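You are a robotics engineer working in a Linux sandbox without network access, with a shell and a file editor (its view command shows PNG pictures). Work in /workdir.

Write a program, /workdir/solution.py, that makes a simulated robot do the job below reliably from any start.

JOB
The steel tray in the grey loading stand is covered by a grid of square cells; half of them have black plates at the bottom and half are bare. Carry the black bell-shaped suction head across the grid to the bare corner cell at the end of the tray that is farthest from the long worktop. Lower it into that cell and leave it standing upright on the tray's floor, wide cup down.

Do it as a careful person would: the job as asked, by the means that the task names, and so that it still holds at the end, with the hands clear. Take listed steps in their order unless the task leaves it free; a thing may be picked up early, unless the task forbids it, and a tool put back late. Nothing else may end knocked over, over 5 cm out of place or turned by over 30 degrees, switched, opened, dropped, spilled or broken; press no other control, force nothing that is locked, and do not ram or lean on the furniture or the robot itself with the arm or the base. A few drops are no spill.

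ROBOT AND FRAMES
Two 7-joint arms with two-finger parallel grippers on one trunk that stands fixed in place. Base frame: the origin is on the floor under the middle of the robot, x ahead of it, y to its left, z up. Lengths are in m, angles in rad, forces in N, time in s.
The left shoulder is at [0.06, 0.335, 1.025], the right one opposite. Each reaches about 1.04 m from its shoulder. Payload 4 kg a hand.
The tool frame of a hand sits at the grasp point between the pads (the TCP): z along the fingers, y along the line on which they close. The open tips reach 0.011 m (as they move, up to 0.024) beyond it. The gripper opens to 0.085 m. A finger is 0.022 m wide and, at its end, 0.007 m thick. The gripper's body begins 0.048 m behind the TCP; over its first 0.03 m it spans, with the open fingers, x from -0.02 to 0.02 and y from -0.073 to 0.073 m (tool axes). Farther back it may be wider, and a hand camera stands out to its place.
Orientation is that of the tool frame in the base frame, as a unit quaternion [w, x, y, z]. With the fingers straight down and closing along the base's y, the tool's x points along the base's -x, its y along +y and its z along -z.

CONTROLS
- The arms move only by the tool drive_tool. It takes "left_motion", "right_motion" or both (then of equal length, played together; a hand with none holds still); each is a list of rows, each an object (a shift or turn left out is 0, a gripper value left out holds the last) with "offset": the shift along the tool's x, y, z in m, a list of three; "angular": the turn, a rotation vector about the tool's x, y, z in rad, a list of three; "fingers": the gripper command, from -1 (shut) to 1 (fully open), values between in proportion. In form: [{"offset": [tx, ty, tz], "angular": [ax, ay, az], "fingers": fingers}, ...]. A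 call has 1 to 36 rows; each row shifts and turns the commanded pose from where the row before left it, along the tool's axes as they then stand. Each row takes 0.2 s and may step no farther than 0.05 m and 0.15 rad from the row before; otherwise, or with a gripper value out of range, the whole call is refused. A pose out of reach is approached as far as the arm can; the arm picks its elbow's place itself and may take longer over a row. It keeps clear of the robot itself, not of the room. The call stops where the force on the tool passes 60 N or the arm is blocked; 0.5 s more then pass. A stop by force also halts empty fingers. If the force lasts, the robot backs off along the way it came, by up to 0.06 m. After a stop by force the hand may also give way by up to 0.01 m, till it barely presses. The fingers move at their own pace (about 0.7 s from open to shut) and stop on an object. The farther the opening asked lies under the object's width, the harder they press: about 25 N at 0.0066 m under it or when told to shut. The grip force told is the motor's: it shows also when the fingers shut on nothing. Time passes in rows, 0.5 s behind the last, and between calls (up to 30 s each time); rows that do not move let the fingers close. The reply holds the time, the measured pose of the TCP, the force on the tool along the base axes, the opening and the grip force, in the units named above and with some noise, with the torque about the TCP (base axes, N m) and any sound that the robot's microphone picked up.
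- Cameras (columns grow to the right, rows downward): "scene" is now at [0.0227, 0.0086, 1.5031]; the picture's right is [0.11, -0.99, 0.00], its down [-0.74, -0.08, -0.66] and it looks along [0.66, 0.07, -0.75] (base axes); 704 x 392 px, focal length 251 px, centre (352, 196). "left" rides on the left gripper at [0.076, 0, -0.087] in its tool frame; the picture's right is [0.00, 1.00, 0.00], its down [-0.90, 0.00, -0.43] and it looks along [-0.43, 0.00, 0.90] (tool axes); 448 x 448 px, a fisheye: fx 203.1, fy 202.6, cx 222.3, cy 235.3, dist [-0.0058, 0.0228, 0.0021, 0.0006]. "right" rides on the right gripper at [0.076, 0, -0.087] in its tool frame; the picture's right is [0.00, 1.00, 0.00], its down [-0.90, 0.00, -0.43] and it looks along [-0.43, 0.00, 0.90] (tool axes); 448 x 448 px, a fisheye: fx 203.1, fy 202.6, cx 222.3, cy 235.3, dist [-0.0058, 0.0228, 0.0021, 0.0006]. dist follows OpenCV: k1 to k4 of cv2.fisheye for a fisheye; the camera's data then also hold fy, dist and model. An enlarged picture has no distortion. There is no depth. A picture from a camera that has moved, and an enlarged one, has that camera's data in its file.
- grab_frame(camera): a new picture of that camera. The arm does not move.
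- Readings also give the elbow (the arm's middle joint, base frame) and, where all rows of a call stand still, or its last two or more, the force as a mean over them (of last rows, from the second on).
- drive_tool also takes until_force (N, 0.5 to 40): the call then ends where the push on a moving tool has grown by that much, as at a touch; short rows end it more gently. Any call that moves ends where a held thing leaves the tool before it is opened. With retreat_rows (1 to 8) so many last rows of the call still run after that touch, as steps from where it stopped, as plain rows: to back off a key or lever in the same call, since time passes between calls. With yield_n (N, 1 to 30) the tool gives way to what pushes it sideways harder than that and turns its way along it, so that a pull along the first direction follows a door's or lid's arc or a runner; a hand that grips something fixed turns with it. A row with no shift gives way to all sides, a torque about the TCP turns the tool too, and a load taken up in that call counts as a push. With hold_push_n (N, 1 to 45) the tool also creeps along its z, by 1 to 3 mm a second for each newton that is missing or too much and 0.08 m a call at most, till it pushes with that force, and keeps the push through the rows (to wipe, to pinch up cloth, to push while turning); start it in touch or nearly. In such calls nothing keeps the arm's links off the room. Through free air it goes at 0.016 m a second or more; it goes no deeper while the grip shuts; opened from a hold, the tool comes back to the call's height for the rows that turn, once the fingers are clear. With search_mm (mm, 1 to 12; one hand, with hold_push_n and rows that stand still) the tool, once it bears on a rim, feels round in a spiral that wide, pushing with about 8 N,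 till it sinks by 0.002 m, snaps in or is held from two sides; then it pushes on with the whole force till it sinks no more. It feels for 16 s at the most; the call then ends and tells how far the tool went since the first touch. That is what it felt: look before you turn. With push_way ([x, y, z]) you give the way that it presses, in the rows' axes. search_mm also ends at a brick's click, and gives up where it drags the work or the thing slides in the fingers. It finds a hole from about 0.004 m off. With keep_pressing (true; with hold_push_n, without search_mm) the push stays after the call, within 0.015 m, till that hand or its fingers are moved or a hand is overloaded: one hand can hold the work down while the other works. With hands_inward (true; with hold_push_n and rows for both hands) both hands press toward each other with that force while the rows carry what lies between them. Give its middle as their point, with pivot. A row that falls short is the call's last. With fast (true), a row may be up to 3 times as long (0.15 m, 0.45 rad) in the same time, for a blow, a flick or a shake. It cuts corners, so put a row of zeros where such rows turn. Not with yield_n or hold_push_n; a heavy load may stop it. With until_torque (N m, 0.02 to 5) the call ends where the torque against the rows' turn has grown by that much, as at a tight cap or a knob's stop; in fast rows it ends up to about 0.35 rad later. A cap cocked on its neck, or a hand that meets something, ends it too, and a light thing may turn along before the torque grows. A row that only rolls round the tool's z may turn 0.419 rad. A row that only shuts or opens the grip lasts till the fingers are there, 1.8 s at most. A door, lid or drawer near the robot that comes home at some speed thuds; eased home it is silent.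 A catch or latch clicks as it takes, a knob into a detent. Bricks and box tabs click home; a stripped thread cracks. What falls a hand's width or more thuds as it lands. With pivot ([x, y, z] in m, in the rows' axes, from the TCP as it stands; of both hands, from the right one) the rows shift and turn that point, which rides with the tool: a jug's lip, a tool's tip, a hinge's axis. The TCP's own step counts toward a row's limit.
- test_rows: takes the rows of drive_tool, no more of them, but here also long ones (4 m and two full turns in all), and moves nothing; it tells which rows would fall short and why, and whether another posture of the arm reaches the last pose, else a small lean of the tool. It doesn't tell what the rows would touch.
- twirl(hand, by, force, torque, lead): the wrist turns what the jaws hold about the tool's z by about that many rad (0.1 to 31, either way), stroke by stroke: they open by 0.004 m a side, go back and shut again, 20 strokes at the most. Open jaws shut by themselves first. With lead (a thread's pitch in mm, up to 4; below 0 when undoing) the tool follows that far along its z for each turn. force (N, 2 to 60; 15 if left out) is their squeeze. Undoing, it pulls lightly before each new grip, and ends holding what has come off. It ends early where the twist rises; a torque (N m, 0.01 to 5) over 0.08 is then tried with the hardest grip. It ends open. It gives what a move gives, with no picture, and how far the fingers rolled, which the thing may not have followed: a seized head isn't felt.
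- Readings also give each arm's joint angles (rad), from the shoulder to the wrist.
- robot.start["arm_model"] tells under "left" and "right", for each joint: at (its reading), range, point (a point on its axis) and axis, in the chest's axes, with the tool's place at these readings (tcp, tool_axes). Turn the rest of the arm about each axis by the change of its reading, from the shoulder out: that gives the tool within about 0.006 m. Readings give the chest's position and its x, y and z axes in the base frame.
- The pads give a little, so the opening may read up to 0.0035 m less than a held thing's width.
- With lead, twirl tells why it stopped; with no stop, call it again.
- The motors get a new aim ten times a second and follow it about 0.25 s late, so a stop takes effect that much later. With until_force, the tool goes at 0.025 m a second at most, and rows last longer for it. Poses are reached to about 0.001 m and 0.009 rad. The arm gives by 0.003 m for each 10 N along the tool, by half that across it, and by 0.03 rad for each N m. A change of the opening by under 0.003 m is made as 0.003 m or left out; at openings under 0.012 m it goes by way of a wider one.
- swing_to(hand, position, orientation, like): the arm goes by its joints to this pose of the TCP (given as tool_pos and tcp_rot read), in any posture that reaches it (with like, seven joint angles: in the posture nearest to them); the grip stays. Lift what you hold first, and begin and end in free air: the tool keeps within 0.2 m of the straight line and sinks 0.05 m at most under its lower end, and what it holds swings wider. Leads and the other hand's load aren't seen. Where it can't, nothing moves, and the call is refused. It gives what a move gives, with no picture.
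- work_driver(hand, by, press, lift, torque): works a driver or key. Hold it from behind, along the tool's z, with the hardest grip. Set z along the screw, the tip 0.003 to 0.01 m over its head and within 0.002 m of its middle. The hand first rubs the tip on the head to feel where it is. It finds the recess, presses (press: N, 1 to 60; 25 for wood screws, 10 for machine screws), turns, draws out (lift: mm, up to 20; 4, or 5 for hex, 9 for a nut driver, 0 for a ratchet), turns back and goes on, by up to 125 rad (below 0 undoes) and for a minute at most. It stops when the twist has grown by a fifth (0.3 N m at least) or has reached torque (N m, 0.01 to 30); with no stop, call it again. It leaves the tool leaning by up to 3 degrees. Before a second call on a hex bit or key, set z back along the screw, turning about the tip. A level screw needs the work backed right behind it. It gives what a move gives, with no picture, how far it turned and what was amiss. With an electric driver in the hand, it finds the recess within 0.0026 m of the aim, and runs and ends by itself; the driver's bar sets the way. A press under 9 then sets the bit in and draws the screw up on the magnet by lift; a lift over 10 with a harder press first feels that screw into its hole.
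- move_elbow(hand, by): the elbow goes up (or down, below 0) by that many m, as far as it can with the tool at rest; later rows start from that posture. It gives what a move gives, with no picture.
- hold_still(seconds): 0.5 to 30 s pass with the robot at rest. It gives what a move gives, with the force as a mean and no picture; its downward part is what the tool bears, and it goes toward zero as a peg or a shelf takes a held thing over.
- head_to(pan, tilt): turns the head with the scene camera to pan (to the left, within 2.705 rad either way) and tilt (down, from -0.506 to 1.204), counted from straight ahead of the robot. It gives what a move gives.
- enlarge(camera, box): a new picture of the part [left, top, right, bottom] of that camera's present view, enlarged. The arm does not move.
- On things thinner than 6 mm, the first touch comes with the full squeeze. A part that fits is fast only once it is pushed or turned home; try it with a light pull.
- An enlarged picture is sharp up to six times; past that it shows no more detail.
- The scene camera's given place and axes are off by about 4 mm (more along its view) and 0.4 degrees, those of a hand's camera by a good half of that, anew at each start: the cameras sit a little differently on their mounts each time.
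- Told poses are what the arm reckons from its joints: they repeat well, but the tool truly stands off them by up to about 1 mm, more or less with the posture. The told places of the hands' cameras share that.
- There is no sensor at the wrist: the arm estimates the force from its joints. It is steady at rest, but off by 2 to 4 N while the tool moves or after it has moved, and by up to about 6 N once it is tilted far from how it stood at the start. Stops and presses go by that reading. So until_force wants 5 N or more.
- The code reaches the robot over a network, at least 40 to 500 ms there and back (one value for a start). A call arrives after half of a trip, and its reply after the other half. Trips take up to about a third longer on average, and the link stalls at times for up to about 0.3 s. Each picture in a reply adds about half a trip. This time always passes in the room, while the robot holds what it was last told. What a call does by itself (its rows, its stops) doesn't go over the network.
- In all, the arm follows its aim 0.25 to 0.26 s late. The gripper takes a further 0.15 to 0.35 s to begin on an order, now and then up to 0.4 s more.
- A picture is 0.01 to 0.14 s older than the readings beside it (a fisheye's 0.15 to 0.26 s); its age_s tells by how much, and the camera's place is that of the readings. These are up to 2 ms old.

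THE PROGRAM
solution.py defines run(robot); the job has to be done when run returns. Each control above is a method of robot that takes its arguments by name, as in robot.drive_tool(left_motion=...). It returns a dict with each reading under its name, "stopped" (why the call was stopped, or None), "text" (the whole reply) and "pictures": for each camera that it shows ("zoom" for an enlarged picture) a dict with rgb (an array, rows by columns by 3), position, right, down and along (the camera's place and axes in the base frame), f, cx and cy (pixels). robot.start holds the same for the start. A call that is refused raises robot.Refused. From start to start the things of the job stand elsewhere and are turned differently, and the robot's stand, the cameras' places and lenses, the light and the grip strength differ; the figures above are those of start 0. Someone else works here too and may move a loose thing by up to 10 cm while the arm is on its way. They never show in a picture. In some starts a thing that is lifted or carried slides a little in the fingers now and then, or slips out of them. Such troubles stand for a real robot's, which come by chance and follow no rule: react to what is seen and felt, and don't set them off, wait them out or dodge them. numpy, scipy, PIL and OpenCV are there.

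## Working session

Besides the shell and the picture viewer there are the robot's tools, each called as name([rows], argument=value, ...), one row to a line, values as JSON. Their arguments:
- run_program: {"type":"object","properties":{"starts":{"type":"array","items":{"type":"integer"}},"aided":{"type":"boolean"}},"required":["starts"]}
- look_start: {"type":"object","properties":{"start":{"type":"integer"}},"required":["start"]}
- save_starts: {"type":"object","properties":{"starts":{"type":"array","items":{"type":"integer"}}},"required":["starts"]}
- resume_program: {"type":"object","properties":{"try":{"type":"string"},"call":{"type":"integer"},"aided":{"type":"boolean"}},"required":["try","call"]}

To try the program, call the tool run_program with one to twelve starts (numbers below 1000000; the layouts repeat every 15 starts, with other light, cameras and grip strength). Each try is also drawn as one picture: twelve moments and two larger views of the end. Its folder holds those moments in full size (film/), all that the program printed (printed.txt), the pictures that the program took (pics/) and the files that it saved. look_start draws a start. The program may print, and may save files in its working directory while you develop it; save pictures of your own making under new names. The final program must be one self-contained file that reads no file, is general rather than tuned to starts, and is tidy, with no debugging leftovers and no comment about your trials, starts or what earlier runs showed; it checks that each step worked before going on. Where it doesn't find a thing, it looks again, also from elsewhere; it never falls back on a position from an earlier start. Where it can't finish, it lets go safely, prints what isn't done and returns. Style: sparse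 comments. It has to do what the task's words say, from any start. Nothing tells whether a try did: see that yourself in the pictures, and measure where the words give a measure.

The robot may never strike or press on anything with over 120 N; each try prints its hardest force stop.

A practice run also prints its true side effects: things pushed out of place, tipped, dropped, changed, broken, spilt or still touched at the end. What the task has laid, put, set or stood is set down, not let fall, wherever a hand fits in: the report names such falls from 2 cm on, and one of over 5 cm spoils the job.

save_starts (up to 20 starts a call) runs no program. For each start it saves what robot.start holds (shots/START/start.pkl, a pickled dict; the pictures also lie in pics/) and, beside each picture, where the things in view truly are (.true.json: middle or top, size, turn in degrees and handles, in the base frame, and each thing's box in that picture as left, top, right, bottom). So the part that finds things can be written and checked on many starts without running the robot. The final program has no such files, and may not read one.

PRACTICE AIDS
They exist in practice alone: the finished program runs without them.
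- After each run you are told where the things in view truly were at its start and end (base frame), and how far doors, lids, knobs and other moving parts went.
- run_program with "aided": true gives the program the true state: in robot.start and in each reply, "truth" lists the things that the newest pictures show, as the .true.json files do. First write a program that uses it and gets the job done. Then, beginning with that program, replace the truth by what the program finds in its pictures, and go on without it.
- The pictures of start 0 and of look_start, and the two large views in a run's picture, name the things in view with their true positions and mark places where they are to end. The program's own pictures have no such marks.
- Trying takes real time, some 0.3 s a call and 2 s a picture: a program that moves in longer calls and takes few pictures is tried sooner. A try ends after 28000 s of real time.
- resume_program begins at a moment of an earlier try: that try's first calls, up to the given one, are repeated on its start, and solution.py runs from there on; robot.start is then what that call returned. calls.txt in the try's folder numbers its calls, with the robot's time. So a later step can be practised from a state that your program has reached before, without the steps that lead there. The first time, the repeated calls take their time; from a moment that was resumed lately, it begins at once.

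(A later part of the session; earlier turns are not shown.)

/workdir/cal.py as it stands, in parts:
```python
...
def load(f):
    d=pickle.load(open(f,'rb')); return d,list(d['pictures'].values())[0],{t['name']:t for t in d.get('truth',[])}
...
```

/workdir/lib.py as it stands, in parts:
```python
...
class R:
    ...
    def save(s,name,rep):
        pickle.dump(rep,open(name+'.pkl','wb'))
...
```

```bash
cd /workdir && ls -la . src runs && cat src/a_vision.py
```

```text
.:
total 92
drwxr-xr-x  7 agent agent 4096 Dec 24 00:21 .
drwxr-xr-x 22 root  root  4096 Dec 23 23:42 ..
-rw-r--r--  1 agent agent  468 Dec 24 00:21 cal.py
-rw-r--r--  1 agent agent 1077 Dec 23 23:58 e1.py
-rw-r--r--  1 agent agent 1722 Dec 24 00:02 e2.py
-rw-r--r--  1 agent agent 1480 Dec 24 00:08 e3.py
-rw-r--r--  1 agent agent 2824 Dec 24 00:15 e4.py
-rw-r--r--  1 agent agent   51 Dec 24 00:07 f.sh
-rw-r--r--  1 agent agent  876 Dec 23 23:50 geo.py
-rw-r--r--  1 agent agent  940 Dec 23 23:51 kin.py
-rw-r--r--  1 agent agent 1385 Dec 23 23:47 lib.py
-rw-r--r--  1 agent agent   41 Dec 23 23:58 mk.sh
-rw-r--r--  1 agent agent  319 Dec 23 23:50 mont.py
drwxr-xr-x  2 agent agent 4096 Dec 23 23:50 pics
drwxr-xr-x 46 agent agent 4096 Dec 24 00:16 runs
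-rw-r--r--  1 agent agent  237 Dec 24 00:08 s.sh
drwxr-xr-x 17 agent agent 4096 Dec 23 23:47 shots
-rw-r--r--  1 agent agent 7553 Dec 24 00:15 solution.py
drwxr-xr-x  2 agent agent 4096 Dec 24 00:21 src
drwxr-xr-x  3 agent agent 4096 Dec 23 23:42 start0
-rw-r--r--  1 agent agent  844 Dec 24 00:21 t.py
-rw-r--r--  1 agent agent 2913 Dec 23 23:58 xl.py

runs:
total 184
drwxr-xr-x 46 agent agent 4096 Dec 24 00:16 .
drwxr-xr-x  7 agent agent 4096 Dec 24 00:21 ..
drwxr-xr-x  4 agent agent 4096 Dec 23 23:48 002_start0
drwxr-xr-x  4 agent agent 4096 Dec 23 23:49 003_start0
drwxr-xr-x  4 agent agent 4096 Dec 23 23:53 004_start0
drwxr-xr-x  4 agent agent 4096 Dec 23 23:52 004_start1
drwxr-xr-x  4 agent agent 4096 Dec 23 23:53 004_start2
drwxr-xr-x  4 agent agent 4096 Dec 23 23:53 004_start3
drwxr-xr-x  4 agent agent 4096 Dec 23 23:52 004_start4
drwxr-xr-x  4 agent agent 4096 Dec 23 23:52 004_start5
drwxr-xr-x  4 agent agent 4096 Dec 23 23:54 005_start1
drwxr-xr-x  4 agent agent 4096 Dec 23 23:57 006_start0
drwxr-xr-x  4 agent agent 4096 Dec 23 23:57 006_start10
drwxr-xr-x  4 agent agent 4096 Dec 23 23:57 006_start11
drwxr-xr-x  4 agent agent 4096 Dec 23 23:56 006_start14
drwxr-xr-x  4 agent agent 4096 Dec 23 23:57 006_start2
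drwxr-xr-x  4 agent agent 4096 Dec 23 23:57 006_start3
drwxr-xr-x  4 agent agent 4096 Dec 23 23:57 006_start4
drwxr-xr-x  4 agent agent 4096 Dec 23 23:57 006_start5
drwxr-xr-x  4 agent agent 4096 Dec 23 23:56 006_start6
drwxr-xr-x  4 agent agent 4096 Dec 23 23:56 006_start7
drwxr-xr-x  4 agent agent 4096 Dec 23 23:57 006_start8
drwxr-xr-x  4 agent agent 4096 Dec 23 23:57 006_start9
drwxr-xr-x  4 agent agent 4096 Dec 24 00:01 007_start0
drwxr-xr-x  4 agent agent 4096 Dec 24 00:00 007_start10
drwxr-xr-x  4 agent agent 4096 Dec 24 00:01 007_start3
drwxr-xr-x  4 agent agent 4096 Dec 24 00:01 007_start5
drwxr-xr-x  4 agent agent 4096 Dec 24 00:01 007_start6
drwxr-xr-x  4 agent agent 4096 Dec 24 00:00 007_start7
drwxr-xr-x  4 agent agent 4096 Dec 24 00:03 008_start17
drwxr-xr-x  4 agent agent 4096 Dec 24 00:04 008_start19
drwxr-xr-x  4 agent agent 4096 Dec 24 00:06 008_start28
drwxr-xr-x  4 agent agent 4096 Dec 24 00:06 008_start29
drwxr-xr-x  4 agent agent 4096 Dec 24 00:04 008_start3
drwxr-xr-x  4 agent agent 4096 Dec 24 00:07 008_start32
drwxr-xr-x  4 agent agent 4096 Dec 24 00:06 008_start33
drwxr-xr-x  4 agent agent 4096 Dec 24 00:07 008_start34
drwxr-xr-x  4 agent agent 4096 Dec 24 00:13 009_start0
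drwxr-xr-x  4 agent agent 4096 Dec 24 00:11 009_start19
drwxr-xr-x  4 agent agent 4096 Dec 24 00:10 009_start3
drwxr-xr-x  4 agent agent 4096 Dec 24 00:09 009_start7
drwxr-xr-x  4 agent agent 4096 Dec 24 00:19 010_start1
drwxr-xr-x  4 agent agent 4096 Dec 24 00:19 010_start10
drwxr-xr-x  4 agent agent 4096 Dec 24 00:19 010_start28
drwxr-xr-x  4 agent agent 4096 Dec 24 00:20 010_start3
drwxr-xr-x  4 agent agent 4096 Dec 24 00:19 010_start7

src:
total 20
drwxr-xr-x 2 agent agent 4096 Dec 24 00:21 .
drwxr-xr-x 7 agent agent 4096 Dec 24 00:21 ..
-rw-r--r-- 1 agent agent 9807 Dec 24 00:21 a_vision.py
"""Carry the suction head across the cell grid and stand it in the bare corner cell."""
from collections import namedtuple

import cv2
import numpy as np
from scipy.ndimage import gaussian_filter1d, map_coordinates
from scipy.spatial.transform import Rotation

UP = np.array([0.0, 0.0, 1.0])
HANDS = ("left", "right")

# Loading stand and grid; pairs are (along the tray, across it).
STAND_Z, GRID_Z, PLATE_Z, FLOOR_Z, WORKTOP_Z = 0.860, 0.840, 0.805, 0.795, 0.870
CELLS = np.array([6, 4])
PITCH = np.array([0.066, 0.065])
OPENING = np.array([0.058, 0.057])
FRAME = np.array([0.448, 0.290])

# Suction head: radius over height, counted from its middle towards the flange.
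HALF_HEIGHT, RADIUS, FLANGE_MID, BUTTON_TOP = 0.030, 0.0283, 0.024, 0.035
PROFILE = np.array([(-0.030, 0.0280), (-0.024, 0.0280), (-0.016, 0.0235), (-0.008, 0.0195),
                    (0.000, 0.0165), (0.008, 0.0150), (0.0179, 0.0140), (0.018, RADIUS), (0.030, RADIUS)])

Head = namedtuple("Head", "centre axis score")


class GiveUp(Exception):
    pass


def unit(v):
    return v / np.linalg.norm(v, axis=-1, keepdims=True)


def heading(angle):
    return np.stack([np.cos(angle), np.sin(angle), np.zeros_like(angle)], -1)


def azimuth(v):
    return np.arctan2(v[1], v[0])


def turn(rotvec):
    return Rotation.from_rotvec(rotvec).as_matrix()


def tilt_of(axis):
    return np.degrees(np.arccos(np.clip(axis[2], -1, 1)))


def lattice(*axes):
    return np.stack(np.meshgrid(*axes, indexing="ij"), -1).reshape(-1, len(axes))


def span(half, step):
    return np.arange(-round(half / step), round(half / step) + 1) * step


def robust_step(jacobian, residual, weight, scale, prior, prior_residual):
    """One Gauss-Newton step that down-weights residuals beyond scale."""
    step = np.zeros(jacobian.shape[1])
    for widen in (3, 2, 1, 1, 1):
        miss = (residual - jacobian @ step) / (scale * widen)
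        weighted = jacobian.T * weight / (1 + miss ** 2) ** 2 / scale ** 2
        step = np.linalg.solve(weighted @ jacobian + np.diag(prior ** -2),
                               weighted @ residual + prior_residual / prior ** 2)
    return step


class View:
    """A picture with its camera."""

    def __init__(self, picture, grippers=()):
        self.lens = picture
        self.position = np.array(picture["position"], float)
        self.axes = unit(np.array([picture[k] for k in ("right", "down", "along")], float))
        self.grey = np.asarray(picture["rgb"], np.float32).mean(2)
        self.soft = cv2.GaussianBlur(self.grey, (0, 0), 0.8)
        self.clear = np.ones(self.grey.shape, np.uint8)
        if "dist" in picture:
            rows, cols = np.indices(self.grey.shape)
            self.clear[np.hypot(cols - picture["cx"], rows - picture["cy"]) > 1.1 * picture["f"]] = 0
        for part in grippers:
            ahead = part[unit(part - self.position) @ self.axes[2] > 0.3]
            if len(ahead) > 2:
                cv2.fillConvexPoly(self.clear, cv2.convexHull(self.project(ahead).astype(np.int32)), 0)

    def project(self, points):
        local = (points - self.position) @ self.axes.T
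        lens = self.lens
        if "dist" in lens:
            off_axis = np.hypot(local[..., 0], local[..., 1]) + 1e-12
            angle = np.arctan2(off_axis, local[..., 2])
            scale = angle * np.polyval([*lens["dist"][::-1], 1], angle ** 2) / off_axis
        else:
            scale = 1 / np.maximum(local[..., 2], 1e-6)
        return local[..., :2] * scale[..., None] * [lens["f"], lens.get("fy", lens["f"])] + [lens["cx"], lens["cy"]]

    def sample(self, points):
        """Brightness at the points, and whether they are in view."""
        pixels = self.project(points) - 0.5
        at = [pixels[..., 1], pixels[..., 0]]
        return map_coordinates(self.soft, at, order=1), map_coordinates(self.clear, at, order=0) > 0

    def edges(self, points, normals, reach, dark_inside=False):
        """Distance along each normal to the strongest edge, and a weight from 0 to 1."""
        steps = np.linspace(-reach, reach, 33)
        values, seen = self.sample(points[:, None] + steps[:, None] * normals[:, None])
        slope = gaussian_filter1d(values, 1.0, axis=1, order=1, mode="nearest")
        if dark_inside:
            best = (slope / (np.maximum.accumulate(values, 1) + 60)).argmax(1)
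        else:
            slope = abs(slope)
            best = slope.argmax(1)
        rows, k = np.arange(len(points)), np.clip(best, 2, 30)
        before, peak, after = (slope[rows, k + i] for i in (-1, 0, 1))
        between = np.clip(0.5 * (before - after) / np.minimum(before - 2 * peak + after, -1e-6), -1, 1)
        contrast = np.ptp(values, axis=1) * (peak > 0)
        return steps[k] + between * reach / 16, np.clip((contrast - 6) / 25, 0, 1) * seen.all(1) * (best == k)

    def shift(self, offset, rotvec, about):
        self.position = about + turn(rotvec) @ (self.position - about) + offset
        self.axes = self.axes @ turn(rotvec).T


def cell_offset(index):
    return (np.asarray(index) - (CELLS - 1) / 2) * PITCH


def cell_edges(count):
    """Points on the edges of all openings, with normals pointing into the bars."""
    centres = cell_offset(lattice(*map(range, CELLS)))
    points, normals = [], []
    for normal in np.array([(1, 0), (-1, 0), (0, 1), (0, -1)]):
        for along in np.linspace(-0.8, 0.8, count):
            points.append(centres + (normal + along * normal[::-1]) * OPENING / 2)
            normals.append(np.tile(normal, (len(centres), 1)))
    return np.vstack(points), np.vstack(normals)


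class Grid:
    """Where the cell grid lies."""

    def __init__(self, centre, yaw):
        self.centre, self.yaw = np.array([centre[0], centre[1], GRID_Z]), yaw
        self.axes = heading(np.array([yaw, yaw + np.pi / 2]))

    def point(self, offset, z=GRID_Z):
        return self.centre + np.asarray(offset) @ self.axes + (z - GRID_Z) * UP

    def cell(self, index, z=GRID_Z):
        return self.point(cell_offset(index), z)

    def offset(self, point):
        return (point - self.centre) @ self.axes.T

    def index(self, point):
        return self.offset(point) / PITCH + (CELLS - 1) / 2


def match_grid(view, around, reach, yaws, step=0.002):
    """Best match of the pattern of cell edges, and its score."""
    points, normals = cell_edges(30)
    half = np.round(FRAME / 2 / step).astype(int)
    pattern = np.zeros(2 * half + 1, np.float32)
    pattern[tuple((np.round(points / step).astype(int) + half).T)] = abs(normals) @ [1, -1]
    pattern = cv2.GaussianBlur(pattern, (0, 0), 0.5) / abs(pattern).sum()
    along, across = (span(h * step + reach, step) for h in half)
    offsets = lattice(along, across).reshape(len(along), len(across), 2)
    matches = []
    for yaw in yaws:
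        trial = Grid(around, yaw)
        flat, seen = view.sample(trial.point(offsets))
        da, db = (g ** 2 for g in np.gradient(flat))
        direction = (da - db) / (da + db + 9) * cv2.erode(seen.astype(np.uint8), None)
        scores = cv2.matchTemplate(direction.astype(np.float32), pattern, cv2.TM_CCORR)
        corner = np.unravel_index(scores.argmax(), scores.shape)
        matches.append((Grid(trial.point(offsets[tuple(corner + half)]), yaw), scores.max()))
    return max(matches, key=lambda match: match[1])


def register(view, grid, reaches=(0.004, 0.003, 0.002, 0.002)):
    """Correct the view's camera so that it sees the cell edges where the grid has them."""
    seen_at, _ = match_grid(view, grid.centre, 0.016, [grid.yaw])
    view.shift(grid.centre - seen_at.centre, np.zeros(3), grid.centre)
    points, normals = cell_edges(9)
    points, normals = grid.point(points), normals @ grid.axes
    jacobian = np.hstack([normals, np.cross(points - grid.centre, normals)])
    total = np.zeros(6)
    for reach in reaches:
        found, weight = view.edges(points, normals, reach)
        step = robust_step(jacobian, found, weight, reach / 4, np.array([0.003] * 3 + [0.004] * 3), -total)
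        view.shift(-step[:3], -step[3:], grid.centre)
        total += step
    return (weight * (abs(found) < 0.001)).sum()


def inside_head(points, axis):
    height = points @ axis
    radius = np.interp(height, *PROFILE.T, left=0, right=0)
    return (points ** 2).sum(-1) - height ** 2 < radius ** 2 - 1e-9


def outline(eye, axis):
    """Points and outward normals of the head's outline as seen from eye, both from its middle."""
    eye_height = eye @ axis
    out = unit(eye - eye_height * axis + 1e-7 * np.cross(axis, [0.6, 0.8, 0.1]))
    side, eye_radius = np.cross(axis, out), eye @ out
    samples = []
    for ring, low, high in ((0, -1.571, 0), (1, 0, 0.5), (-2, -1.571, 0), (-1, 0, 1.571)):
        height, radius = PROFILE[ring]
        around = np.linspace(-np.pi, np.pi, 48, endpoint=False)
        slant = np.arctan((eye_radius * np.cos(around) - radius) / (height - eye_height + 1e-9))
        samples += [(height, radius, a, s) for a, s in zip(around, slant) if low <= s <= high]
    for height in np.arange(-0.028, 0.03, 0.0035):
        below, radius, above = np.interp(height + span(1e-4, 1e-4), *PROFILE.T)
        slant = np.arctan((below - above) / 2e-4)
        cosine = (radius + np.tan(slant) * (height - eye_height)) / max(eye_radius, 1e-9)
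        if abs(cosine) < 1:
            samples += [(height, radius, way * np.arccos(cosine), slant) for way in (1, -1)]
    height, radius, around, slant = np.array(samples).T[:, :, None]
    radial = np.cos(around) * out + np.sin(around) * side
    points, normals = height * axis + radius * radial, np.cos(slant) * radial + np.sin(slant) * axis
    rays = (points + 0.0007 * normals)[:, None] + span(0.07, 0.002)[:, None] * unit(points - eye)[:, None]
    free = ~inside_head(rays, axis).any(1)
    return points[free], normals[free]
```

```bash
cd /workdir && cat xl.py e4.py kin.py cal.py mk.sh f.sh mont.py
```

```text
import sys, cv2
def quat(Rm):
    x,y,z,w=Rot.from_matrix(Rm).as_quat(); return [w,x,y,z]
def mat(q): return Rot.from_quat([q[1],q[2],q[3],q[0]]).as_matrix()
UP=np.array([0,0,1.])
def hdir(az): return np.array([np.cos(az),np.sin(az),0])
class X:
    def __init__(s,robot):
        s.r=robot; s.last=dict(robot.start); s.M=robot.start.get('arm_model')
        s.cmd={h:s.pose(h) for h in('left','right')}; s.n=0
        sys.stdout=open('log.txt','w',buffering=1); np.set_printoptions(precision=4,suppress=True,linewidth=200)
    def pose(s,h): return np.array(s.last[h+'_tool_pos']),mat(s.last[h+'_tcp_rot'])
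    def T(s,n='suction head'): return {t['name']:t for t in s.last['truth']}.get(n)
    def goal(s):
        G=np.array(s.T('first outer open grid cell')['top']); k=0.05/2**.5
        G[:2]=np.array([0.7637,-0.1530])+k*np.round((G[:2]-[0.7637,-0.1530])/k); return G
    def drive(s,h,rows,**k):
        s.last.update(s.r.drive_tool(**{h+'_motion':rows},**k))
        if s.last['stopped']: s.cmd[h]=s.pose(h)
    def mv(s,h,p,R=None,step=0.03,fingers=None,still=0,**k):
        p0,R0=s.cmd[h]; p=np.array(p,float); R=R0 if R is None else R
        rv=Rot.from_matrix(R0.T@R).as_rotvec()
        n=int(max(1,np.ceil(np.linalg.norm(p-p0)/step),np.ceil(np.linalg.norm(rv)/0.12)))
        rows=[dict(offset=((R0@Rot.from_rotvec(rv*i/n).as_matrix()).T@(p-p0)/n).tolist(),angular=(rv/n).tolist()) for i in range(n)]+[dict(offset=[0,0,0])]*still
        if fingers is not None: rows[0]['fingers']=fingers
        s.cmd[h]=(p,R); s.drive(h,rows,**k)
    def grip(s,h,w): s.drive(h,[dict(fingers=float(np.clip(w/0.0425-1,-1,1)))])
    def swing(s,h,p,R,q0=None):
        q0=np.array([0,0.8,-0.3,1.0,0,0.8,0]) if q0 is None else np.array(q0)
        q,e=ik(s.M[h],np.array(p),R,q0)
        s.last.update(s.r.swing_to(hand=h,position=list(map(float,p)),orientation=quat(R),like=q.tolist())); s.cmd[h]=(np.array(p),R)
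        print('swing',h,q,e,s.pose(h)[0]-p,s.last['stopped'])
    def look(s,c,name=None):
        rep=s.r.grab_frame(camera=c); s.last.update(rep)
        if name: pickle.dump(s.last,open(name+'.pkl','wb'))
        return rep['pictures'][c]
    def zoom(s,c,P,half,name=None,pic=None):
        pic=pic or s.look(c,name and name+'_w'); u,v=project(pic,P)
        rep=s.r.enlarge(camera=c,box=[int(u-half),int(v-half),int(u+half),int(v+half)]); s.last.update(rep)
        if name: pickle.dump(s.last,open(name+'.pkl','wb'))
    def wait(s,t): s.last.update(s.r.hold_still(seconds=t))
    def log(s,tag,h='left'):
        t=s.T(); p,R=s.pose(h); b=s.T('vent button'); L=s.last
        print(tag,L['time_s'],t and ('z',t['centre'][2],'tilt',t['tilt']),t and np.round(1e3*(np.array(t['centre'])-p),1),'e',np.round(1e3*(p-s.cmd[h][0]),1),'F',L[h+'_contact_force'],L[h+'_gripper_width'],L[h+'_grasp_force'],b and b['now'],(L['stopped'] or '')[:60],[l for l in L['text'].split('\n') if 'sound' in l] or '')
def run(robot):
    x=X(robot); L='left'; Rr='right'
    x.mv(Rr,[0.35,-0.45,1.15]); x.mv(L,[0.35,0.55,1.2]); x.last.update(robot.head_to(pan=0.0,tilt=0.8)); x.look('scene','sc'); G=x.goal(); H=np.array(x.T()['centre'])
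    x.last.update(robot.enlarge(camera='scene',box=[176,110,528,306])); pickle.dump(x.last,open('scz.pkl','wb'))
    U=hdir(np.pi/4); V=hdir(-np.pi/4)
    th=np.radians(42); az=np.arctan2(H[1]-0.335,H[0]-0.06)+np.radians(0 if H[0]>0.6 else 35)
    Rp=lean(az,th)
    def z(h,name,half=62): x.zoom(h,np.array(x.T()['centre'])+[0,0,0.02],half,name)
    x.swing(L,H+[0,0,0.15],Rp); z(L,'a1'); x.mv(L,H+[0,0,0.07]); x.wait(3); z(L,'a2')
    for k in range(4):
        H=np.array(x.T()['centre']); P=H+[0,0,0.015]-0.001*hdir(az)
        x.mv(L,P+[0,0,0.055]); x.mv(L,P-[0,0,0.003]); x.grip(L,0.060); x.log('pre')
        x.mv(L,P+[0,0,0.006],step=0.0015,fingers=0.0545/0.0425-1); x.log('rise')
        if x.T()['centre'][2]>0.8912: break
        print('STUCK')
        x.mv(L,P); x.grip(L,0.075); x.mv(L,P+[0,0,0.06]); x.grip(L,0)
        B=H+[0,0,0.035]-0.024*Rp[:,2]+0.011*Rp[:,0]
        x.mv(L,B+[0,0,0.006]); x.mv(L,B+[0,0,-0.0035],step=0.003); x.log('vent')
        x.mv(L,B+[0,0,0.015]); x.grip(L,0.085)
    x.grip(L,0); x.log('shut'); x.mv(L,P+[0,0,0.010]); z(L,'h1',75)
    Rg=lean(-np.pi/4,th); C=G+0.033*U-0.0327*V; C[2]=0.84
    off=x.pose(L)[0][2]-x.T()['centre'][2]+0.03
    i=np.clip(np.round((H-C)@U/0.066),0,3)
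    for n,Q in enumerate((C+i*0.066*U-0.196*V+0.03*UP,C+i*0.066*U-0.13*V+0.01*UP,C+i*0.066*U+0.01*UP,C+0.01*UP)):
        x.mv(L,Q+off*UP,Rg,step=0.02); x.log('carry'); z(L,'c%d'%n,75)
    x.mv(L,x.cmd[L][0]-0.015*UP,step=0.003,until_force=5); x.log('stand'); x.grip(L,0.085); x.mv(L,x.cmd[L][0]+0.06*UP); x.log('left'); z(L,'s1')
    x.mv(L,G-0.2*V+0.05*U+0.2*UP,lean(-np.pi/4,np.radians(55)))
    az=np.arctan2(G[1]+0.335,G[0]-0.06); Rs=lean(az,np.radians(14))
    H=np.array(x.T()['centre']); P=H+[0,0,0.03-0.011]-0.020*Rs[:,2]
    x.swing(Rr,P+[-0.05,0,0.1],Rs,[-0.5,1,-0.5,1,0.3,1,0]); z(Rr,'r1'); x.mv(Rr,P+0.03*UP); z(Rr,'r2'); x.mv(Rr,P); x.grip(Rr,0.062); x.grip(Rr,0); x.log('rshut',Rr); z(Rr,'r3',75)
    x.mv(Rr,P+0.004*UP); x.log('rlift',Rr)
    Q=P+(G-H)*[1,1,0]
    x.mv(Rr,Q+0.004*UP,step=0.015); x.log('over',Rr); z(Rr,'r4',75); z(Rr,'r4b',110); z(L,'l4',50)
    for d in (0.002*U,-0.002*U,0.002*V,-0.002*V,0.001*U,-0.001*U,0.001*V,-0.001*V,0*U):
        x.mv(Rr,Q+0.003*UP+d); e=x.pose(Rr)[0]-Q; x.mv(Rr,Q-0.003*UP+d,step=0.002); f=x.pose(Rr)[0]-Q
        print('try',np.round(1e3*np.array([e@U,e@V,f@U,f@V,f[2]]),1),x.T()['tilt'],x.last['right_contact_force']); x.mv(Rr,Q+0.003*UP+d)
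    z(Rr,'r5',75); z(L,'l5',50)
    x.mv(Rr,Q-0.047*UP,step=0.004,until_force=5); x.log('in',Rr); z(Rr,'r6',75); z(L,'l6',50)
    x.grip(Rr,0.07); x.mv(Rr,Q+0.02*UP); z(Rr,'r7')
import numpy as np, pickle
from scipy.spatial.transform import Rotation as Rot
from scipy.optimize import least_squares
def fk(m,q,chest=np.array([0,0,1.0249]),pts=False):
    R=np.eye(3); t=np.zeros(3); P=[]
    for a,p,d in zip(np.array(m['axis']),np.array(m['point']),np.array(q)-m['at']):
        P.append(R@p+t+chest)
        Q=Rot.from_rotvec(a*d).as_matrix()
        t=t+R@(p-Q@p); R=R@Q
    out=R@m['tcp']+t+chest, R@np.array(m['tool_axes']).T
    return out+(P,) if pts else out
def ik(m,p,R,q0,w=0.01):
    lo,hi=np.array(m['range']).T
    def f(q):
        a,B=fk(m,q)
        return np.r_[(a-p)*3,Rot.from_matrix(B@R.T).as_rotvec(),w*(q-q0)]
    s=least_squares(f,np.clip(q0,lo+.01,hi-.01),bounds=(lo,hi))
    return s.x,np.linalg.norm(s.fun[:6])
def lean(az,th):
    a=np.array([np.cos(az),np.sin(az),0]); up=np.array([0,0,1.])
    z=np.sin(th)*a-np.cos(th)*up; x=np.cos(th)*a+np.sin(th)*up
    return np.c_[x,np.cross(z,x),z]
import sys; sys.path.insert(0,'src')
import a_vision as A, pickle, glob
from a_vision import *
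from geo import show
np.set_printoptions(precision=2,suppress=True,linewidth=200)
def load(f):
    d=pickle.load(open(f,'rb')); return d,list(d['pictures'].values())[0],{t['name']:t for t in d.get('truth',[])}
def truegrid(T):
    G=np.array(T['loading stand']['centre']); k=0.05/2**.5
    return Grid(np.array([0.8127,0.0329])+k*np.round((G[:2]-[0.782,0.001])/k),np.pi/4)
cat geo.py kin.py xl.py $1 > solution.py
sed "s/[][(),>']//g; s/  */ /g" "$@" | cut -c1-130
import sys
from PIL import Image
fs=sys.argv[2:]; W=int(sys.argv[1])
ims=[Image.open(f) for f in fs]
x=y=0;h=0;pos=[]
for im in ims:
    if x+im.width>W: x=0;y+=h;h=0
    pos.append((x,y)); x+=im.width; h=max(h,im.height)
M=Image.new('RGB',(W,y+h))
for im,p in zip(ims,pos): M.paste(im,p)
M.save('/workdir/pics/a.png')
```

```bash
cd /workdir && cat geo.py; ls runs/010_start1 runs/010_start1/pics; python -c "
from cal import *
d,p,T=load('runs/010_start1/scz.pkl')
for k,v in T.items(): print(k,v)
print([k for k in d]); print({k:v for k,v in p.items() if k!='rgb'})
"; cat runs/010_start1/log.txt | cut -c1-200
```

```text
import numpy as np, cv2, pickle
def project(p,X):
    d=np.asarray(X,float)-p['position']
    x,y,z=d@p['right'],d@p['down'],d@p['along']
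    if p.get('model')=='fisheye':
        r=np.hypot(x,y)+1e-12; t=np.arctan2(r,z); k=p['dist']
        s=t*(1+k[0]*t**2+k[1]*t**4+k[2]*t**6+k[3]*t**8)/r
        return np.stack([p['cx']+p['f']*x*s,p['cy']+p['fy']*y*s],-1)
    return np.stack([p['cx']+p['f']*x/z,p['cy']+p['f']*y/z],-1)
def rect(p,O,ex,ey,w,h,res):
    u,v=np.meshgrid(np.arange(-w,w+res/2,res),np.arange(-h,h+res/2,res))
    X=np.array(O)+u[...,None]*np.array(ex)+v[...,None]*np.array(ey)
    q=(project(p,X)-0.5).astype(np.float32)
    return cv2.remap(p['rgb'],q[...,0],q[...,1],cv2.INTER_CUBIC)
def pic(f):
    return list(pickle.load(open(f,'rb'))['pictures'].values())[0]
def show(im,n='a'): cv2.imwrite(f'/workdir/pics/{n}.png',im[...,::-1] if im.ndim==3 else im)
runs/010_start1:
a1.pkl
a1_w.pkl
a2.pkl
a2_w.pkl
c0.pkl
c0_w.pkl
c1.pkl
c1_w.pkl
c2.pkl
c2_w.pkl
c3.pkl
c3_w.pkl
calls.txt
film
film.png
h1.pkl
h1_w.pkl
l4.pkl
l4_w.pkl
l5.pkl
l5_w.pkl
l6.pkl
l6_w.pkl
log.txt
pics
printed.txt
r1.pkl
r1_w.pkl
r2.pkl
r2_w.pkl
r3.pkl
r3_w.pkl
r4.pkl
r4_w.pkl
r4b.pkl
r4b_w.pkl
r5.pkl
r5_w.pkl
r6.pkl
r6_w.pkl
r7.pkl
r7_w.pkl
s1.pkl
s1_w.pkl
sc.pkl
scz.pkl
solution.py

runs/010_start1/pics:
000_left.json
000_left.png
000_right.json
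000_right.png
000_scene.json
000_scene.png
005_scene.json
005_scene.png
006_zoom.json
006_zoom.png
009_left.json
009_left.png
010_zoom.json
010_zoom.png
014_left.json
014_left.png
015_zoom.json
015_zoom.png
023_left.json
023_left.png
024_zoom.json
024_zoom.png
027_left.json
027_left.png
028_zoom.json
028_zoom.png
030_left.json
030_left.png
031_zoom.json
031_zoom.png
034_left.json
034_left.png
035_zoom.json
035_zoom.png
037_left.json
037_left.png
038_zoom.json
038_zoom.png
043_left.json
043_left.png
044_zoom.json
044_zoom.png
049_right.json
049_right.png
050_zoom.json
050_zoom.png
052_right.json
052_right.png
053_zoom.json
053_zoom.png
058_right.json
058_right.png
059_zoom.json
059_zoom.png
062_right.json
062_right.png
063_zoom.json
063_zoom.png
064_right.json
064_right.png
065_zoom.json
065_zoom.png
066_left.json
066_left.png
067_zoom.json
067_zoom.png
101_right.json
101_right.png
102_zoom.json
102_zoom.png
103_left.json
103_left.png
104_zoom.json
104_zoom.png
107_right.json
107_right.png
108_zoom.json
108_zoom.png
109_left.json
109_left.png
110_zoom.json
110_zoom.png
113_right.json
113_right.png
114_zoom.json
114_zoom.png
suction head {'name': 'suction head', 'centre': [0.742, 0.293, 0.89], 'size': [0.057, 0.057, 0.06], 'yaw': -102.0, 'tilt': 0, 'foot_top_z': [0.86, 0.92]}
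first outer open grid cell {'name': 'first outer open grid cell', 'top': [0.764, -0.224, 0.795], 'size': [0.057, 0.057], 'yaw': 135.0}
loading stand {'name': 'loading stand', 'centre': [0.782, -0.07, 0.43], 'size': [0.63, 0.763, 0.86], 'yaw': 135.0, 'tilt': 0, 'foot_top_z': [0.0, 0.86]}
abrasive disc {'name': 'abrasive disc', 'centre': [0.245, 0.528, 0.961], 'moves': 'turns', 'axis': [0.0, 0.0, 1.0], 'pivot': [0.245, 0.528, 0.955], 'now': 0.0, 'shut_open': [0.0, 360.0]}
disc deburrer cord {'name': 'disc deburrer cord', 'centre': [0.357, 0.453, 0.896], 'corners': [[0.342, 0.417, 0.923], [0.365, 0.434, 0.897], [0.349, 0.507, 0.89], [0.349, 0.507, 0.89]], 'top_z': 0.93}
disc deburrer plug {'name': 'disc deburrer plug', 'centre': [0.321, 0.396, 0.912], 'size': [0.036, 0.04, 0.043], 'yaw': 135.0, 'tilt': 0, 'foot_top_z': [0.89, 0.933]}
red-ringed short bush {'name': 'red-ringed short bush', 'centre': [0.444, 0.617, 0.902], 'size': [0.035, 0.035, 0.057], 'yaw': 135.0, 'tilt': 0, 'foot_top_z': [0.873, 0.93]}
machined bush {'name': 'machined bush', 'centre': [0.537, 0.619, 0.902], 'size': [0.035, 0.035, 0.058], 'yaw': 135.0, 'tilt': 0, 'foot_top_z': [0.873, 0.931]}
finished part carrier {'name': 'finished part carrier', 'centre': [0.467, 0.594, 0.876], 'size': [0.127, 0.185, 0.013], 'yaw': 135.0, 'tilt': 0, 'foot_top_z': [0.87, 0.883]}
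parts scale {'name': 'parts scale', 'centre': [0.375, 0.785, 0.879], 'size': [0.17, 0.22, 0.018], 'yaw': 135.0, 'tilt': 0, 'foot_top_z': [0.87, 0.888]}
reject bin {'name': 'reject bin', 'centre': [0.092, 0.742, 0.915], 'size': [0.12, 0.19, 0.09], 'yaw': 135.0, 'tilt': 0, 'foot_top_z': [0.87, 0.96], 'handles': [[0.157, 0.808, 0.915]]}
['stopped', 'text', 'time_s', 'left_tool_pos', 'left_tcp_rot', 'left_contact_force', 'left_ft_torque', 'left_gripper_width', 'left_grasp_force', 'left_joint angles', 'left_elbow', 'right_tool_pos', 'right_tcp_rot', 'right_contact_force', 'right_ft_torque', 'right_gripper_width', 'right_grasp_force', 'right_joint angles', 'right_elbow', 'chest position', 'chest axes', 'head pan, tilt', 'truth', 'pictures', 'arm_model', "right joints allow a turn about the tool's z of", "left joints allow a turn about the tool's z of", 'taken', '2.00 times; it has an f, cx and cy of its own']
{'position': array([ 0.03, -0.  ,  1.51]), 'right': array([-0., -1.,  0.]), 'down': array([-0.72,  0.  , -0.7 ]), 'along': array([ 0.7 , -0.  , -0.72]), 'f': 625.4, 'cx': 352.0, 'cy': 172.0, 'age_s': 0.04}
swing left [-0.0254  0.4734 -0.1119  1.5269  0.1158  0.4125 -0.0817] 0.0002099012399172467 [-0.0004  0.     -0.0006] None
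pre 28.1 ('z', 0.89, 'tilt', 0) [  0.9   0.3 -11.9] e [ 0.1 -0.4 -0.1] F [1.1, 0.8, -1.8] 0.0603 0.0 -0.0  
rise 30.2 ('z', 0.898, 'tilt', 0) [  1.1   0.5 -13.1] e [-0.1 -0.6  0.1] F [0.0, 0.3, -3.5] 0.0556 4.2 -0.0  
shut 31.5 ('z', 0.899, 'tilt', 0) [  1.1   0.5 -12.6] e [-0.1 -0.6  0.6] F [0.6, 0.7, -2.4] 0.0556 35.3 -0.0  
carry 35.8 ('z', 0.901, 'tilt', 1) [  0.6  -0.5 -13.2] e [0.1 0.2 0.6] F [-1.0, 1.3, -2.3] 0.0556 35.5 -0.0  
carry 37.9 ('z', 0.881, 'tilt', 0) [  0.5  -0.2 -13.4] e [ 0.5 -0.5  0.8] F [-0.5, 0.7, -2.6] 0.0556 35.3 -0.0  
carry 40.9 ('z', 0.88, 'tilt', 0) [  1.    0.2 -13.3] e [-1.9  0.  -0.3] F [0.4, -0.5, -3.8] 0.0556 35.2 -0.0  
carry 44.2 ('z', 0.882, 'tilt', 0) [  0.4  -0.2 -13. ] e [0.7 0.5 1.4] F [-0.4, 0.4, -3.9] 0.0556 34.7 -0.0  
stand 46.9 ('z', 0.87, 'tilt', 0) [  0.8  -0.3 -12.9] e [0. 0. 0.] F [-0.4, 0.5, 0.2] 0.0556 34.9 -0.0 stopped in row 6 (left hand): the force on the tool changed  
left 49.4 ('z', 0.87, 'tilt', 0) [  0.8  -0.9 -73.3] e [0.  0.6 0.4] F [-0.3, -0.3, -2.1] 0.0853 0.0 -0.0  
swing right [ 0.0357  0.777  -0.4939  0.9261  0.4068  1.2703 -0.2806] 0.0001176568382978248 [-0.0001 -0.     -0.0001] None
rshut 69.0 ('z', 0.87, 'tilt', 0) [  5.2   1.1 -38.6] e [-0.4 -0.3  0.2] F [-1.3, -0.3, 0.3] 0.056 38.2 -0.0  
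rlift 70.5 ('z', 0.873, 'tilt', 0) [  4.8   1.2 -38.9] e [-0.  -0.4 -0.5] F [-1.2, -1.4, -1.6] 0.056 38.4 -0.0  
over 72.0 ('z', 0.874, 'tilt', 0) [  5.6   0.7 -38.7] e [-0.5  0.8  0.3] F [-0.9, -0.2, 0.3] 0.056 38.0 -0.0  
try [ 2.1 -0.1  1.8  0.2  0.2] 0 [-2.1, -1.6, 4.8]
try [-2.2  0.2 -1.6  0.  -3.4] 0 [-1.7, -0.7, -0.7]
try [0.1 1.8 0.4 1.6 0.4] 0 [-3.2, -2.0, 4.6]
try [ 0.2 -1.9  0.1 -1.7  0.5] 0 [-1.9, -2.5, 5.1]
try [ 1.4 -0.4  0.7 -0.8 -4.5] 0 [-2.3, -0.3, -0.1]
try [-0.9 -0.1 -0.5 -0.1 -4.2] 0 [-1.6, -0.2, 0.7]
try [-0.3  0.5  0.2  0.6 -4.5] 0 [-1.2, 0.4, -0.9]
try [-0.  -1.4  0.1 -1.   0.1] 0 [-2.2, 0.4, 6.4]
try [-0.2  0.2  0.1 -0.4 -5.2] 0 [-1.6, -0.1, -1.0]
in 108.4 ('z', 0.825, 'tilt', 0) [  5.1   1.2 -39.1] e [0. 0. 0.] F [-1.1, 0.3, 0.6] 0.056 38.5 -0.0 stopped in row 13 (right hand): the force on the tool change 
```

```bash
cd /workdir && python -c "
from cal import *
from PIL import Image
for n in ['scz','a1','a2','h1','c1','s1','r1','r2','r4','l4','l6']:
    d,p,T=load('runs/010_start1/%s.pkl'%n); Image.fromarray(np.asarray(p['rgb'],np.uint8)).save('/tmp/%s.png'%n)
" && python mont.py 1800 /tmp/{scz,a1,a2,h1,c1,s1,r1,r2,r4,l4,l6}.png
```

```text
(no output)
```

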